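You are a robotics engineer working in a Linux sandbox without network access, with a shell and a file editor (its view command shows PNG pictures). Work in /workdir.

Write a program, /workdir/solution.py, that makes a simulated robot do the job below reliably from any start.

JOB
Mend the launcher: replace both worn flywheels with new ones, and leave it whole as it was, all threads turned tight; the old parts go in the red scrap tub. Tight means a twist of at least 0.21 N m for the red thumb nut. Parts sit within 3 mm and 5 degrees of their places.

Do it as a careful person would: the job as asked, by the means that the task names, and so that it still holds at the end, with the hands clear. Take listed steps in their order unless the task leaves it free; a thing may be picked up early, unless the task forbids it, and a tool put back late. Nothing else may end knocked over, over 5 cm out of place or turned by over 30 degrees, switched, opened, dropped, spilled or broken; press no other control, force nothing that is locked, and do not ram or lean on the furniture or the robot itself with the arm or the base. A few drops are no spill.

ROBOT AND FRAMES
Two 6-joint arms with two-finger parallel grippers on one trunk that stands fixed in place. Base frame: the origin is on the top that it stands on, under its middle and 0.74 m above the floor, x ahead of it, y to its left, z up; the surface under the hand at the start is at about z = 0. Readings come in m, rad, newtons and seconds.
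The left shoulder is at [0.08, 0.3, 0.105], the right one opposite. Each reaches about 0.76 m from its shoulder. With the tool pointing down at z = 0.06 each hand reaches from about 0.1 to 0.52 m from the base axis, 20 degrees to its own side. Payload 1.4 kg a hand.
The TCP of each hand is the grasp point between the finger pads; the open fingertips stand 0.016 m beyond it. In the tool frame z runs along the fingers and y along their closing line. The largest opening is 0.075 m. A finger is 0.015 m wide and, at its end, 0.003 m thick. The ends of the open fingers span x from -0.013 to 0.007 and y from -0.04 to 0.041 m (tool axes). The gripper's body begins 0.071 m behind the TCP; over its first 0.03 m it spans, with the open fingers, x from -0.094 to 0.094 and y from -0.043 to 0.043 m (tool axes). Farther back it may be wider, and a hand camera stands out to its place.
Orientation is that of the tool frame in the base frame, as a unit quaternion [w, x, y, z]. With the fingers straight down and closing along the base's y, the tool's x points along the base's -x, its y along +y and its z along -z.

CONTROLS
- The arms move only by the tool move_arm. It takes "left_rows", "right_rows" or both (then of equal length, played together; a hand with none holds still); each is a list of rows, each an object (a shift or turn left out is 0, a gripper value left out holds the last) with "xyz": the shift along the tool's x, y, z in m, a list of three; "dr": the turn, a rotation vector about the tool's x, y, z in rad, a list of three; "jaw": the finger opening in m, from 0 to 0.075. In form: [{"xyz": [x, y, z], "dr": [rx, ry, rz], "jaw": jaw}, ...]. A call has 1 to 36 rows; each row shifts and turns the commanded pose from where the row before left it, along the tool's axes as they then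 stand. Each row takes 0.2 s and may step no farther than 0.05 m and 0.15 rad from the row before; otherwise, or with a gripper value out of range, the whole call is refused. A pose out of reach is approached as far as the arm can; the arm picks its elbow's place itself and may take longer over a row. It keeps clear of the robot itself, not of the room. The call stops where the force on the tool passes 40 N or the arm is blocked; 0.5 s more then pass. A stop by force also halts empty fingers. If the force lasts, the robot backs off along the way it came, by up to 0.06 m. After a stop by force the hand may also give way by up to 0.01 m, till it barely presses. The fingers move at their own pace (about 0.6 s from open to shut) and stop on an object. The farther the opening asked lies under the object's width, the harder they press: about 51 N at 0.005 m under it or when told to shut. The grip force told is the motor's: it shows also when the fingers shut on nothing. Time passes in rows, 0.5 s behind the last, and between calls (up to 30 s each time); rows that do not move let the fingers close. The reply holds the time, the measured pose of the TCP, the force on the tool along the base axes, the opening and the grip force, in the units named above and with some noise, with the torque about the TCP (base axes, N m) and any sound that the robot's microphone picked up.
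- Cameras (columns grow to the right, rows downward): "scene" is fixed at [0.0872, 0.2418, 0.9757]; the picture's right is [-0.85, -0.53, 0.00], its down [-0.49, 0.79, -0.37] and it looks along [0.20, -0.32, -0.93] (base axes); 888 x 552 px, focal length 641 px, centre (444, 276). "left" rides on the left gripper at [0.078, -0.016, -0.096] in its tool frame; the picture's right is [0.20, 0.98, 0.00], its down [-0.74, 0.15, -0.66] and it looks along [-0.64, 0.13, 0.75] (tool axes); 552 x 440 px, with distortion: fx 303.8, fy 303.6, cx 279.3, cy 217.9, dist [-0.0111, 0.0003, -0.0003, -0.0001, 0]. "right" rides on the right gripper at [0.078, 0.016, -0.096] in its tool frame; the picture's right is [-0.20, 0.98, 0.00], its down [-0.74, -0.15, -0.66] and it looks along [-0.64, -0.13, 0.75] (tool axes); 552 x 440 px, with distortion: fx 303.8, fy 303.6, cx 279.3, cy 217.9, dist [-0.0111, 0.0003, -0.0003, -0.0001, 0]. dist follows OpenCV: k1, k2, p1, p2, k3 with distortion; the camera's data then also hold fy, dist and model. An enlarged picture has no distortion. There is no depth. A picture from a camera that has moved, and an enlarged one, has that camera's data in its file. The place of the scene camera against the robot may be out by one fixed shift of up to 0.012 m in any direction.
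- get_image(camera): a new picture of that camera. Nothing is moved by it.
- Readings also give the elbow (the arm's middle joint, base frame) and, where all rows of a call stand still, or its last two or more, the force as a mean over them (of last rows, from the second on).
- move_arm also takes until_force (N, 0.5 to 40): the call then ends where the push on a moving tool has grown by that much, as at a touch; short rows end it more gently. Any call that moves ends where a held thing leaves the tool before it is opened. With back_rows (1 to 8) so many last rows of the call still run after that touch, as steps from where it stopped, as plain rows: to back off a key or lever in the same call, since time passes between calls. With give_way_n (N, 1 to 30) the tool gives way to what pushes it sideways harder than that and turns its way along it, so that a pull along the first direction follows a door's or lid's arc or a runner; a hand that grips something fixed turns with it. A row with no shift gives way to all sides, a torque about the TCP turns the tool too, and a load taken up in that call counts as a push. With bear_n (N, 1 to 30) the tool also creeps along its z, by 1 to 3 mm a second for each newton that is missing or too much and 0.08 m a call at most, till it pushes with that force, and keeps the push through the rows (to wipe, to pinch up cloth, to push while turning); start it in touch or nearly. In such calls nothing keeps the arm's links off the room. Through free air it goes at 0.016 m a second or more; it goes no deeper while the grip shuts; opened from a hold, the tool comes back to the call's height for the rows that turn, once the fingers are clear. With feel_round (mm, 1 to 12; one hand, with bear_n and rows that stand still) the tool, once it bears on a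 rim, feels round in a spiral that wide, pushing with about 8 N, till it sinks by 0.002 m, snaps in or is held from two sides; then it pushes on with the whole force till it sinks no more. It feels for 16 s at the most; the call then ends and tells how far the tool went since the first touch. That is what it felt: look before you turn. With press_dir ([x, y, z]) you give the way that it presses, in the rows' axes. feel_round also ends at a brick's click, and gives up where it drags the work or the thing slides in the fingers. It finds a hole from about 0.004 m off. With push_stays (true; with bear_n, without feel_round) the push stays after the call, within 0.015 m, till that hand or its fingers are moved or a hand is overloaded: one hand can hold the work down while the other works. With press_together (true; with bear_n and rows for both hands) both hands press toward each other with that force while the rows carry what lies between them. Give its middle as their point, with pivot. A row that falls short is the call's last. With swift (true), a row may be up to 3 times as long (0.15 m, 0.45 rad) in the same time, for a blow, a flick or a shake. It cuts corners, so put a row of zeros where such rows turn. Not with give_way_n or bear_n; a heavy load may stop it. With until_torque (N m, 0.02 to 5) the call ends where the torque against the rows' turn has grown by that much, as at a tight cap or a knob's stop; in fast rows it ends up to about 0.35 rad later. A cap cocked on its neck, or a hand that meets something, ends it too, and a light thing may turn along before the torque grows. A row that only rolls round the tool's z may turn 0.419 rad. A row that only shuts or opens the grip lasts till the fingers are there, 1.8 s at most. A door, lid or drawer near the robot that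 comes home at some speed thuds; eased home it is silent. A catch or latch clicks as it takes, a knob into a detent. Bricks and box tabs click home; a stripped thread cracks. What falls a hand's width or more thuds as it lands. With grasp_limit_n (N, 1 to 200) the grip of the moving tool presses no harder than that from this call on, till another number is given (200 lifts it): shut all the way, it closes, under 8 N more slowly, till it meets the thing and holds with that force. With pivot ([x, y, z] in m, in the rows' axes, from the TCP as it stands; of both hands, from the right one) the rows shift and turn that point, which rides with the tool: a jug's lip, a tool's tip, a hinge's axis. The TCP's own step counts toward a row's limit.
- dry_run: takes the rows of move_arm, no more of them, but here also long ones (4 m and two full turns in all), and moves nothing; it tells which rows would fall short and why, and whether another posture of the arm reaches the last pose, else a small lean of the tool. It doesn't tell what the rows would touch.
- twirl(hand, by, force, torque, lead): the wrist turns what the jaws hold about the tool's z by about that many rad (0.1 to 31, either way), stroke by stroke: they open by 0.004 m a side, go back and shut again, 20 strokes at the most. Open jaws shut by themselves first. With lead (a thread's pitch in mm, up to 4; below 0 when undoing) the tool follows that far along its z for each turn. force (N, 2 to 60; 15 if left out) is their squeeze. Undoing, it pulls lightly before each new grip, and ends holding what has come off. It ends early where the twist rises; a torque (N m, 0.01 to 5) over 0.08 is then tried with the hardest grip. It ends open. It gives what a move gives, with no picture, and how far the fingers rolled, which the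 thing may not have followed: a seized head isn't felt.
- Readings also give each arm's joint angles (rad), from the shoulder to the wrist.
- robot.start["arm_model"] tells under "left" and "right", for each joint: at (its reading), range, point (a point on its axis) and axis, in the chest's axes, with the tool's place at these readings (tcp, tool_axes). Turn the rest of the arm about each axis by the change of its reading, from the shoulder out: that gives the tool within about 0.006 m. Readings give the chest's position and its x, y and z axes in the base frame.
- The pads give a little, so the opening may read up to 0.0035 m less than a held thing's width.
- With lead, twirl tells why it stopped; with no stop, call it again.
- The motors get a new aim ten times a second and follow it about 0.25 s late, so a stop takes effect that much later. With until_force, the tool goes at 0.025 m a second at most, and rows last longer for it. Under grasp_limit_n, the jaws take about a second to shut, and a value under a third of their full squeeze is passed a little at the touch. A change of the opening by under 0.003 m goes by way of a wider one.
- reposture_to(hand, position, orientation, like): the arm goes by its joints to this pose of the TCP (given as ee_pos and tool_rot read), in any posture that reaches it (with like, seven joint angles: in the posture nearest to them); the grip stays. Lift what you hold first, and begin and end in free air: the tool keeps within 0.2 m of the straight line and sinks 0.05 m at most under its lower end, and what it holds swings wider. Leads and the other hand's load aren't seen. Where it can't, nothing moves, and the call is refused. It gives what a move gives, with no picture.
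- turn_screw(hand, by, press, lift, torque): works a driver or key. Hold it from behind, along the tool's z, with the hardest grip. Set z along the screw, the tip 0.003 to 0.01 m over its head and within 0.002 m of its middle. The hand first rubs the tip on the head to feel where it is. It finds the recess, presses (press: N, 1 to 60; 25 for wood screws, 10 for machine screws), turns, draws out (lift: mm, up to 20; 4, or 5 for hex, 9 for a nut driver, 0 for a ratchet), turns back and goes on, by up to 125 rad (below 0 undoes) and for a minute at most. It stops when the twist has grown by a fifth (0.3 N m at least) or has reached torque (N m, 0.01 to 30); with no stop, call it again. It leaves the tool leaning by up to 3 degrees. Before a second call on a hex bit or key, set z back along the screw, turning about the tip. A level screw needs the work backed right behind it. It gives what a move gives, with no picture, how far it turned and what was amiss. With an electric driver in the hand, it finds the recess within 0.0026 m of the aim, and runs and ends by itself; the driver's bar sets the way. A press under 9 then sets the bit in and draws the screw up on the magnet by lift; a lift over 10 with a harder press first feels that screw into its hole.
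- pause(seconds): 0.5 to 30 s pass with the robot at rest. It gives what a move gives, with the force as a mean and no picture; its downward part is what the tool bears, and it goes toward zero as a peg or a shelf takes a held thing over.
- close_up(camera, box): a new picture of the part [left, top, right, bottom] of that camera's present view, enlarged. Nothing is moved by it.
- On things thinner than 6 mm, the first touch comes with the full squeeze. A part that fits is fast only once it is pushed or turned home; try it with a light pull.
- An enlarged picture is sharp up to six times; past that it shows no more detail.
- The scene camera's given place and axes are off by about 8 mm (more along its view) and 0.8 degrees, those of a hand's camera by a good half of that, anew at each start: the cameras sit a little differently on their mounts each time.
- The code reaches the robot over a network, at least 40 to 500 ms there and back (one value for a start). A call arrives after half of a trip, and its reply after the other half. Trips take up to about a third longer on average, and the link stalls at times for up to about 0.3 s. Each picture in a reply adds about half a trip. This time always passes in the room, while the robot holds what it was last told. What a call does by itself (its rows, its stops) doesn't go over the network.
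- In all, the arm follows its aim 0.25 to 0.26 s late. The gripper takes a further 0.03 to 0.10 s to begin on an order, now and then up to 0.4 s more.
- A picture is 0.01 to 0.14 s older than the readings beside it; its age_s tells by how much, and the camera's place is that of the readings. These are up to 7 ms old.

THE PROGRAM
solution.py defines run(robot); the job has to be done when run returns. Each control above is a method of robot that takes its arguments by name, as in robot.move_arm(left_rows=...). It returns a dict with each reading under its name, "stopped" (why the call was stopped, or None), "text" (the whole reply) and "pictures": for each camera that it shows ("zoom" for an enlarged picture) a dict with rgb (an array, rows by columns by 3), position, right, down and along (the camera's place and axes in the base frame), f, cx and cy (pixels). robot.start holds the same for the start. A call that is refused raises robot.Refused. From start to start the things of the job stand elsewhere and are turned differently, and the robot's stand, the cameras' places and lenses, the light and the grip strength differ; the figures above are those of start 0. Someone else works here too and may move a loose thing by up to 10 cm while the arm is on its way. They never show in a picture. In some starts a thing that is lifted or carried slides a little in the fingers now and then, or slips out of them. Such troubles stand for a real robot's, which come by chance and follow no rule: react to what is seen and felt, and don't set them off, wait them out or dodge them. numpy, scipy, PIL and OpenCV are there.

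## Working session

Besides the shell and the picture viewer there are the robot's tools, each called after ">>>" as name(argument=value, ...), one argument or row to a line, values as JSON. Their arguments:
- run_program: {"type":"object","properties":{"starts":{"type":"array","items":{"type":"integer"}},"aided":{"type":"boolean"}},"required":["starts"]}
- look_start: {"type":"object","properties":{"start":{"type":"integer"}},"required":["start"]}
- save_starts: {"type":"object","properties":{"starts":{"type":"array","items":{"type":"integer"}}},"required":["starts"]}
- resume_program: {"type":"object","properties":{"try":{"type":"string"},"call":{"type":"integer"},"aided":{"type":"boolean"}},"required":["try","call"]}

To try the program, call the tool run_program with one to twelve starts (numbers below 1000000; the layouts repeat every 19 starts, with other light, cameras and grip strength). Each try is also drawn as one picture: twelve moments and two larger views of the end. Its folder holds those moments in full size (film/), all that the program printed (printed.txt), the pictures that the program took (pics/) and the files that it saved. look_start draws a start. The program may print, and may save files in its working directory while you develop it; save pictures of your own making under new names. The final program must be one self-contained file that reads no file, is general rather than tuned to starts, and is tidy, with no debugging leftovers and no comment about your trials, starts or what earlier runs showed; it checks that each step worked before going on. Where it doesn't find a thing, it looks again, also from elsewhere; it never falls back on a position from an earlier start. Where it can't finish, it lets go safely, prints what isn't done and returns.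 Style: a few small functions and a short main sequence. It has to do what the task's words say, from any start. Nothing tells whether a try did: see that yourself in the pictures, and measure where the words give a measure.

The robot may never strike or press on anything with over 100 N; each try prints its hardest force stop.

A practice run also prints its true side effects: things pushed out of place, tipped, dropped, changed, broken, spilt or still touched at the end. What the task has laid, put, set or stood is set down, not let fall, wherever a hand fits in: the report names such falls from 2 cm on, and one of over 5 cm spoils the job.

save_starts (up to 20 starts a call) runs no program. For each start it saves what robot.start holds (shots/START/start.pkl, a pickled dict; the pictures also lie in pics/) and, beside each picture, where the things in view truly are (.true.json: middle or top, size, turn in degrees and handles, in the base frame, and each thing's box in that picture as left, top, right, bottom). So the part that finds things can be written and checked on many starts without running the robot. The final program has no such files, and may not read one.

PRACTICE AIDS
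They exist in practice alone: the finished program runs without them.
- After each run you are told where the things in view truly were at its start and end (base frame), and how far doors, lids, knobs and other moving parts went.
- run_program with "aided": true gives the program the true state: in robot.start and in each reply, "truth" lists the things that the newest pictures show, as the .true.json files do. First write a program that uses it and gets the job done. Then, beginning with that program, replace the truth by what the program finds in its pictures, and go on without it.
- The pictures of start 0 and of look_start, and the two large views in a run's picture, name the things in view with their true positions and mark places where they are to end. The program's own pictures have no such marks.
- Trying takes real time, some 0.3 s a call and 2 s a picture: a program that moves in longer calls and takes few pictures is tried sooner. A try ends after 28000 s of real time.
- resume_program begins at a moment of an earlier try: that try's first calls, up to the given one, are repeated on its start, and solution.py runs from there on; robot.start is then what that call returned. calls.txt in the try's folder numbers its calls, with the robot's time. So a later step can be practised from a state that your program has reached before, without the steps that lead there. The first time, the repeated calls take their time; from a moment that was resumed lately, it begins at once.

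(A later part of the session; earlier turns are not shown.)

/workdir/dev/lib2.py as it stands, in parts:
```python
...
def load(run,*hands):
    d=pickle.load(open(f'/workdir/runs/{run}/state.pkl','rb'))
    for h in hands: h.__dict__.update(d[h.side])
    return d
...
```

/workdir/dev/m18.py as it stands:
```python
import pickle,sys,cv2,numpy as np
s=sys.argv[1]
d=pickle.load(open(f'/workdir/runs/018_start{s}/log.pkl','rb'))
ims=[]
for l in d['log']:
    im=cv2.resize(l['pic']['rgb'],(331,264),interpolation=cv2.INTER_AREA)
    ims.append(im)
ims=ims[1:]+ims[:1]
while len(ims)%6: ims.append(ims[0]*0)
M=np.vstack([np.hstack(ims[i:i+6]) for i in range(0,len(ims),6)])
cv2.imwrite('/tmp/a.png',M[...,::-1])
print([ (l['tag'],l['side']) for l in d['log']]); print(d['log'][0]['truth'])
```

View /tmp/a.png

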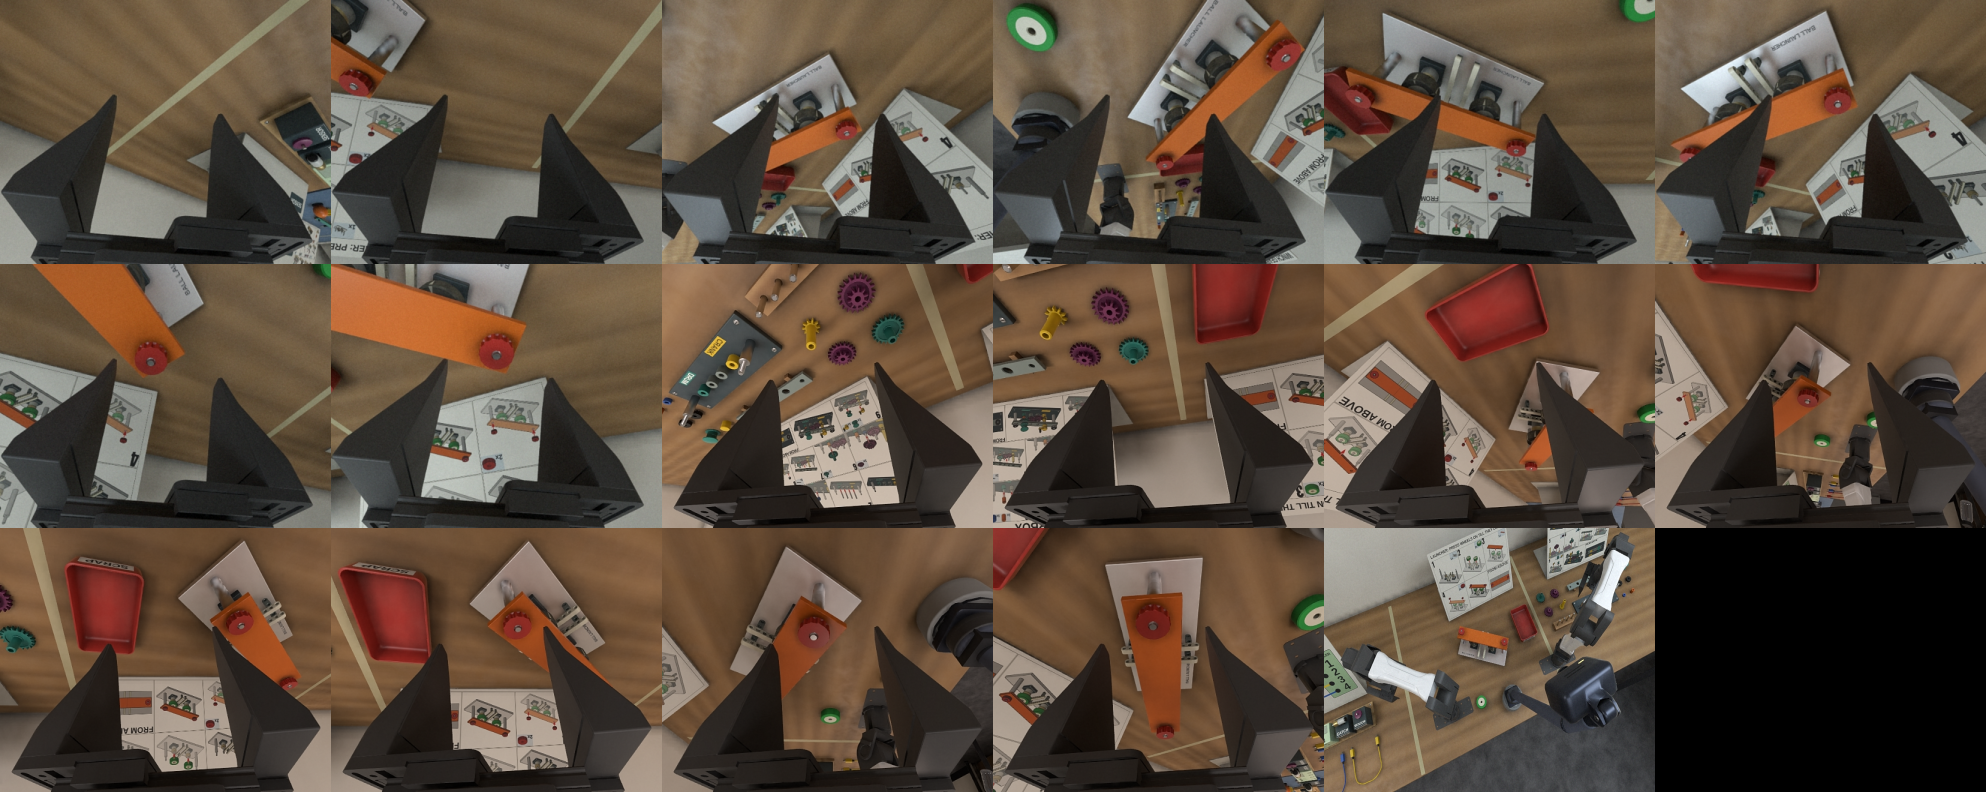

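```bash
cd /workdir && cat > dev/m18b.py <<'E'
import pickle,sys,cv2,numpy as np
ims=[]
for s in (1,2,3,8,9,12,17,18):
    d=pickle.load(open(f'/workdir/runs/018_start{s}/log.pkl','rb'))
    im=cv2.resize(d['log'][0]['pic']['rgb'],(666,414),interpolation=cv2.INTER_AREA).copy()
    cv2.putText(im,str(s),(5,30),0,1,(255,255,0),2)
    ims.append(im)
while len(ims)%3: ims.append(ims[0]*0)
M=np.vstack([np.hstack(ims[i:i+3]) for i in range(0,len(ims),3)])
cv2.imwrite('/tmp/a.png',M[...,::-1])
E
python3 dev/m18b.py
cat > dev/layouts.py <<'E'
import json,glob,numpy as np
for s in range(19):
    seen={}
    for f in glob.glob(f'/workdir/shots/{s}/pics/*.true.json')+glob.glob(f'/workdir/shots/{s}/*.true.json'):
        j=json.load(open(f)); 
        L=j if isinstance(j,list) else j.get('things',j)
        for t in L:
            seen[(t['name'],tuple(t.get('centre',t.get('top'))))]=t
    o=lambda n:[ (k[1][0],k[1][1]) for k in seen if k[0]==n]
    print(s,'L',o('launcher base'),[t['yaw'] for t in seen.values() if t['name']=='launcher base'],'W',o('new flywheel'),'T',o('red scrap tub'),[t['yaw'] for t in seen.values() if t['name']=='red scrap tub'])
E
python3 dev/layouts.py
```

```text
0 L [(0.213, 0.09)] [-98.0] W [(0.403, -0.105), (0.414, 0.004)] T [(0.332, -0.245)] [-90.0]
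1 L [(0.406, 0.108)] [-98.0] W [(0.276, 0.355), (0.379, 0.312)] T [(0.332, -0.145)] [-90.0]
2 L [(0.288, -0.002)] [-133.0] W [(0.223, 0.22), (0.341, 0.22)] T [(0.332, -0.245)] [-90.0]
3 L [(0.382, -0.302)] [-82.0] W [(0.196, -0.118), (0.424, -0.047)] T [(0.332, -0.545)] [-90.0]
4 L [(0.226, 0.075)] [-87.0] W [(0.364, -0.034), (0.361, 0.072)] T [(0.282, -0.195)] [-90.0]
5 L [(0.227, 0.077)] [-89.0] W [(0.395, -0.013), (0.368, 0.216)] T [(0.332, -0.145)] [-90.0]
6 L [(0.291, 0.057)] [-99.0] W [(0.382, 0.289), (0.427, 0.113)] T [] []
7 L [(0.235, -0.004)] [-104.0] W [(0.386, -0.027), (0.31, 0.218)] T [(0.332, -0.245)] [-90.0]
8 L [(0.226, 0.064)] [-80.0] W [(0.396, 0.155), (0.259, 0.369)] T [] []
9 L [(0.262, 0.085)] [-58.0] W [(0.425, 0.238), (0.437, 0.358)] T [] []
10 L [(0.227, -0.011)] [-108.0] W [(0.414, -0.063), (0.203, 0.217)] T [(0.332, -0.245)] [-90.0]
11 L [(0.373, 0.072)] [-73.0] W [(0.283, 0.308), (0.449, 0.279)] T [(0.332, -0.145)] [-90.0]
12 L [(0.3, -0.076)] [-31.0] W [(0.158, 0.156), (0.401, 0.118)] T [(0.332, -0.345)] [-90.0]
13 L [(0.337, 0.088)] [-65.0] W [(0.262, 0.382), (0.319, 0.297)] T [(0.332, -0.145)] [-90.0]
14 L [(0.276, 0.068)] [-68.0] W [(0.44, 0.016), (0.3, 0.3)] T [(0.332, -0.245)] [-90.0]
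15 L [(0.268, 0.047)] [-75.0] W [(0.276, 0.253), (0.431, 0.193)] T [(0.332, -0.245)] [-90.0]
16 L [(0.247, 0.086)] [-72.0] W [(0.412, 0.009), (0.249, 0.29)] T [(0.332, -0.145)] [-90.0]
17 L [(0.383, 0.064)] [-94.0] W [(0.452, 0.342), (0.243, 0.06)] T [] []
18 L [(0.263, 0.056)] [-124.0] W [(0.045, 0.152), (0.18, 0.312)] T [(0.282, -0.195)] [-90.0]
```

View /tmp/a.png

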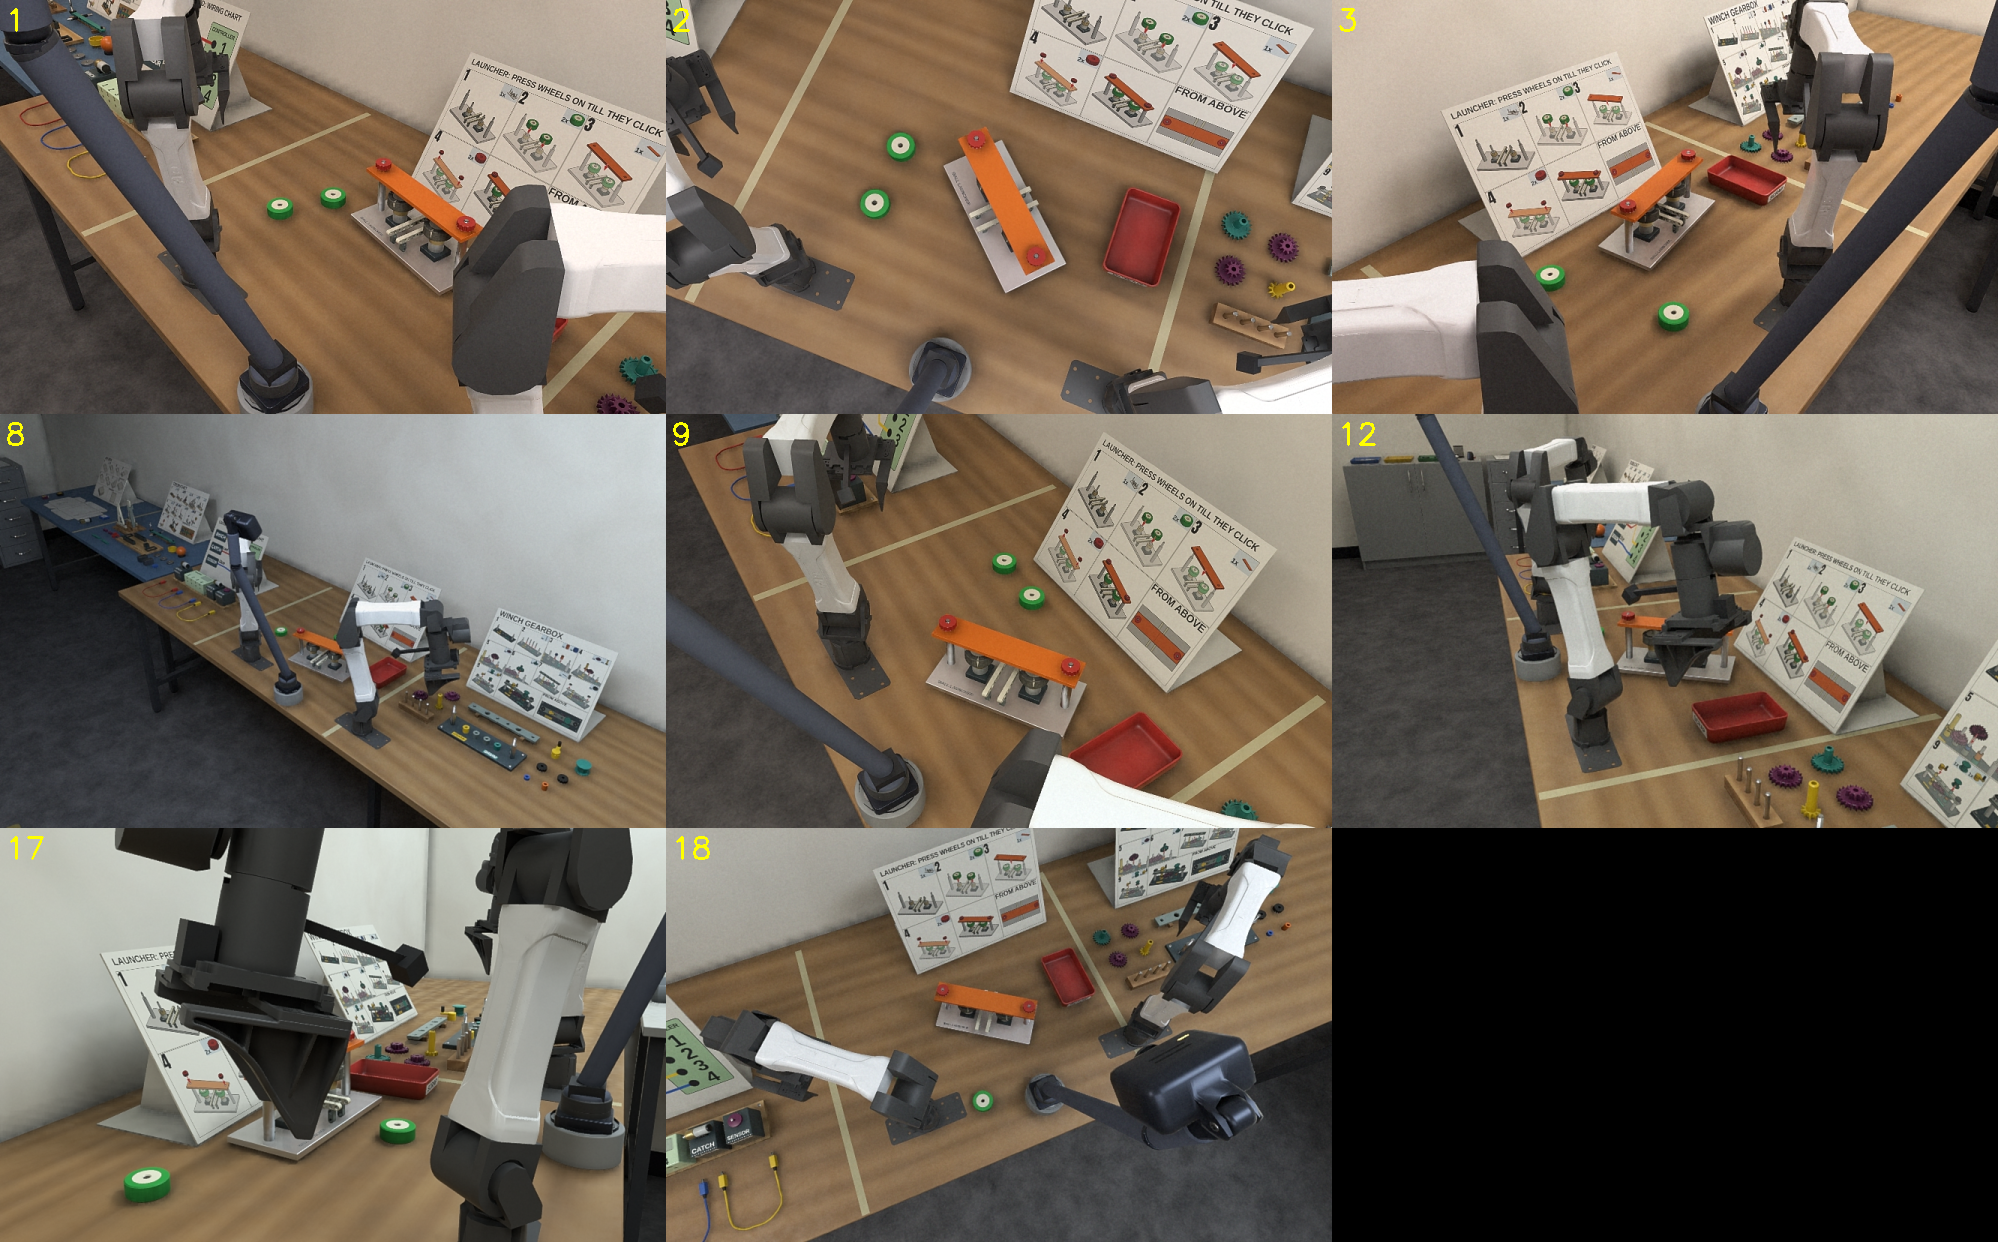

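```bash
cd /workdir && cat > dev/col2.py <<'E'
import pickle,sys,cv2,numpy as np
np.set_printoptions(precision=2,suppress=True,linewidth=200)
tiles=[]
for s in (1,2,3,8,9,12,17,18):
    d=pickle.load(open(f'/workdir/runs/018_start{s}/log.pkl','rb'))
    for side in ('left','right'):
        P=[l['pic']['rgb'][:200].astype(np.float32) for l in d['log'] if l['side']==side]
        meds=np.array([np.median(p.reshape(-1,3),0) for p in P]);m=np.median(np.concatenate(P).reshape(-1,3),0)
        print(s,side,m,np.log(m[:2]/m[1:]),meds[:,1].astype(int),np.log(meds[:,0]/meds[:,1]))
        g=np.concatenate([cv2.GaussianBlur(p,(0,0),0.8) for p in P])/m*[130,95,62]+5
        a,b=np.log(g[...,0]/g[...,1]),np.log(g[...,1]/g[...,2])
        H=np.histogram2d(b.ravel(),a.ravel(),bins=(180,280),range=((-0.4,1.4),(-1.2,1.6)))[0][::-1]
        t=cv2.applyColorMap(np.clip(np.log1p(H)*32,0,255).astype(np.uint8),cv2.COLORMAP_TURBO)
        t=cv2.resize(t,None,fx=1.7,fy=1.7)
        for v in np.arange(-1,1.6,0.5): x=int((v+1.2)*170);t[:,x]=200
        for v in np.arange(0,1.4,0.5): y=int((1.4-v)*170);t[y]=200
        cv2.putText(t,f'{s}{side[0]}',(3,20),0,0.7,(255,255,255),2);tiles.append(t)
cv2.imwrite('/tmp/a.png',np.vstack([np.hstack(tiles[i:i+4]) for i in range(0,16,4)]))
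E
python3 dev/col2.py
```

```text
1 left [137. 106.  74.] [0.26 0.36] [105 110 118 108 107  93 102 100] [0.24 0.25 0.23 0.24 0.26 0.26 0.32 0.3 ]
1 right [140. 109.  80.] [0.25 0.31] [118 102 115 114 111  97  94 107] [0.21 0.3  0.23 0.26 0.25 0.38 0.24 0.25]
2 left [140. 104.  75.] [0.3  0.33] [105 103 107 112 107 101 105  93] [0.29 0.3  0.29 0.27 0.29 0.3  0.31 0.32]
2 right [136. 104.  76.] [0.27 0.31] [119  97  92 107 107 102 108 107] [0.22 0.3  0.29 0.24 0.26 0.27 0.24 0.3 ]
3 left [151. 111.  75.] [0.31 0.39] [104 116 109 116 111 126 102 108] [0.31 0.32 0.31 0.3  0.32 0.28 0.33 0.31]
3 right [209. 157. 106.] [0.29 0.39] [187 156 157 162 152 164 146 152] [0.27 0.29 0.27 0.26 0.27 0.26 0.31 0.3 ]
8 left [112.  91.  67.] [0.21 0.31] [91 89 96 96 79 88 97 88] [0.21 0.2  0.2  0.22 0.23 0.2  0.24 0.21]
8 right [101.  82.  63.] [0.21 0.26] [89 80 84 83 82 82 77 73] [0.15 0.2  0.16 0.21 0.18 0.24 0.23 0.37]
9 left [144. 105.  68.] [0.32 0.43] [102 100 118 109  98 104 111 107] [0.32 0.32 0.27 0.34 0.34 0.3  0.32 0.34]
9 right [152. 108.  74.] [0.34 0.38] [113 107 116  99 122  94 124 100] [0.26 0.32 0.28 0.32 0.29 0.43 0.3  0.41]
12 left [128.  98.  66.] [0.27 0.4 ] [102 100  95 103 100  95  96  95] [0.26 0.26 0.26 0.23 0.26 0.25 0.27 0.27]
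12 right [137. 108.  76.] [0.24 0.35] [118 107 119 111 106 100 103 109] [0.21 0.27 0.18 0.21 0.24 0.22 0.26 0.25]
17 left [138. 108.  76.] [0.25 0.35] [109 103 113 116 103  99 112 109] [0.24 0.26 0.21 0.22 0.25 0.23 0.29 0.29]
17 right [112.  85.  62.] [0.28 0.32] [95 80 85 81 87 78 85 93] [0.22 0.28 0.24 0.28 0.24 0.39 0.29 0.33]
18 left [112.  91.  64.] [0.21 0.35] [ 93  86  99 102  82  92  87  96] [0.2  0.21 0.18 0.19 0.2  0.2  0.23 0.22]
18 right [112.  78.  53.] [0.36 0.39] [87 76 80 81 75 79 75 76] [0.3  0.38 0.37 0.32 0.39 0.38 0.33 0.36]
```

View /tmp/a.png

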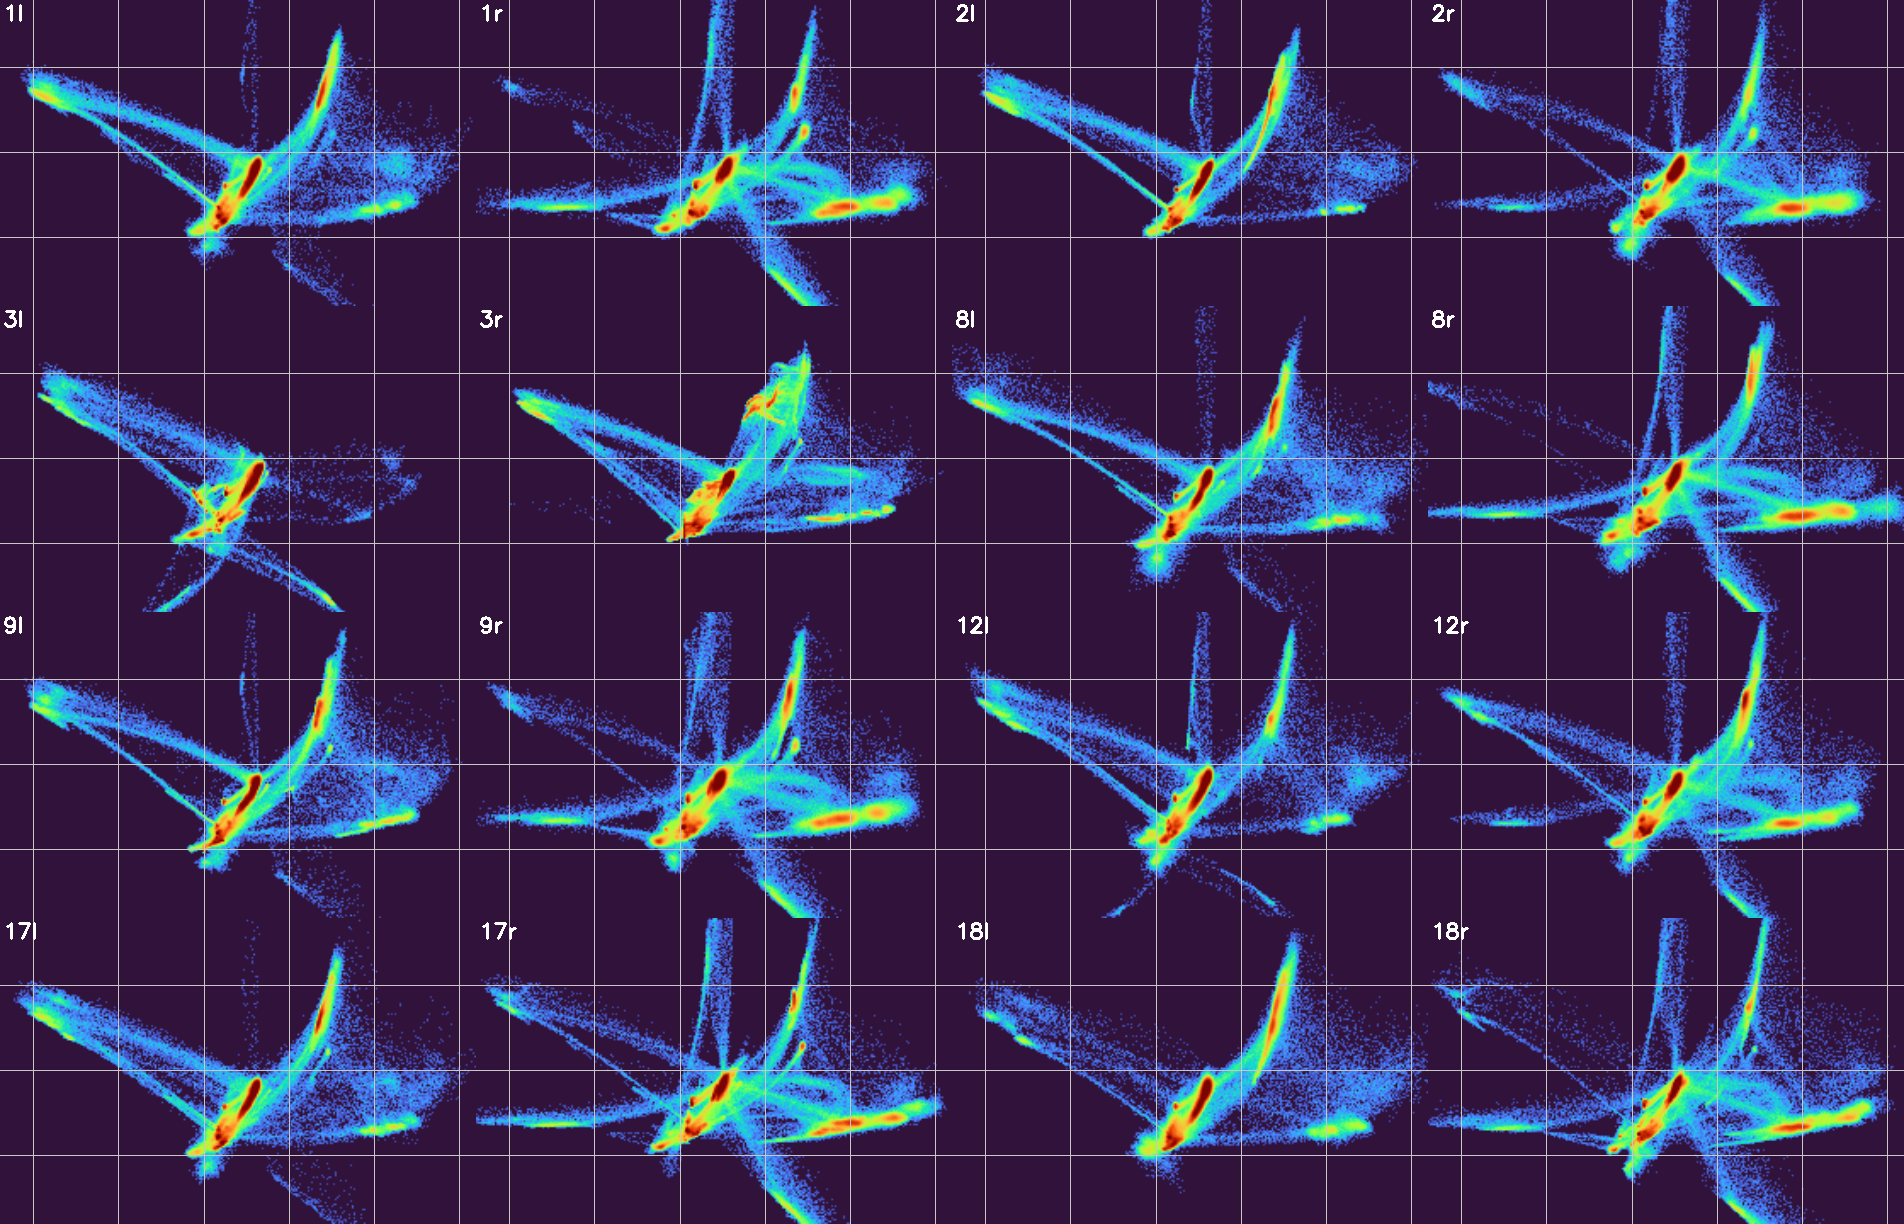

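```bash
cd /workdir && python3 dev/m18.py 3 >/dev/null; python3 - <<'E'
import pickle,numpy as np
np.set_printoptions(precision=2,suppress=True,linewidth=200)
for s in range(19):
    d=pickle.load(open(f'/workdir/shots/{s}/start.pkl','rb'))
    print(s,[ (k[0],np.median(p['rgb'][:200 if k!='scene' else 900].reshape(-1,3),0).astype(int).tolist()) for k,p in d['pictures'].items()])
print([k for k in d], [k for k in d['pictures']['left']])
E
```

```text
0 [('s', [134, 106, 83]), ('r', [118, 81, 59]), ('l', [128, 98, 67])]
1 [('s', [133, 99, 73]), ('r', [134, 104, 77]), ('l', [142, 109, 75])]
2 [('s', [141, 108, 82]), ('r', [138, 100, 75]), ('l', [152, 114, 83])]
3 [('s', [147, 114, 85]), ('r', [254, 162, 79]), ('l', [161, 118, 79])]
4 [('s', [113, 85, 60]), ('r', [112, 90, 63]), ('l', [123, 94, 63])]
5 [('s', [128, 106, 84]), ('r', [142, 113, 83]), ('l', [124, 99, 71])]
6 [('s', [138, 113, 87]), ('r', [145, 106, 72]), ('l', [146, 116, 79])]
7 [('s', [143, 113, 85]), ('r', [126, 91, 66]), ('l', [147, 113, 78])]
8 [('s', [111, 99, 82]), ('r', [97, 81, 64]), ('l', [118, 96, 73])]
9 [('s', [125, 95, 68]), ('r', [144, 107, 75]), ('l', [139, 102, 68])]
10 [('s', [113, 91, 74]), ('r', [113, 80, 56]), ('l', [146, 120, 83])]
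11 [('s', [170, 134, 96]), ('r', [136, 103, 70]), ('l', [146, 110, 74])]
12 [('s', [126, 103, 77]), ('r', [137, 103, 79]), ('l', [141, 109, 74])]
13 [('s', [134, 106, 84]), ('r', [139, 106, 79]), ('l', [118, 91, 65])]
14 [('s', [115, 87, 59]), ('r', [119, 82, 55]), ('l', [147, 109, 72])]
15 [('s', [149, 121, 91]), ('r', [126, 94, 66]), ('l', [152, 119, 80])]
16 [('s', [139, 121, 96]), ('r', [131, 105, 76]), ('l', [151, 121, 83])]
17 [('s', [143, 122, 95]), ('r', [125, 98, 74]), ('l', [143, 112, 81])]
18 [('s', [116, 95, 75]), ('r', [110, 81, 56]), ('l', [112, 92, 66])]
['stopped', 'text', 't', 'left_ee_pos', 'left_tool_rot', 'left_contact_force', 'left_moment', 'left_width', 'left_grip_force', 'left_joint angles', 'left_elbow', 'right_ee_pos', 'right_tool_rot', 'right_contact_force', 'right_moment', 'right_width', 'right_grip_force', 'right_joint angles', 'right_elbow', 'chest position', 'chest axes', 'pictures', 'arm_model'] ['position', 'right', 'down', 'along', 'f', 'cx', 'cy', 'fy', 'dist', 'model', 'age_s', 'rgb']
```

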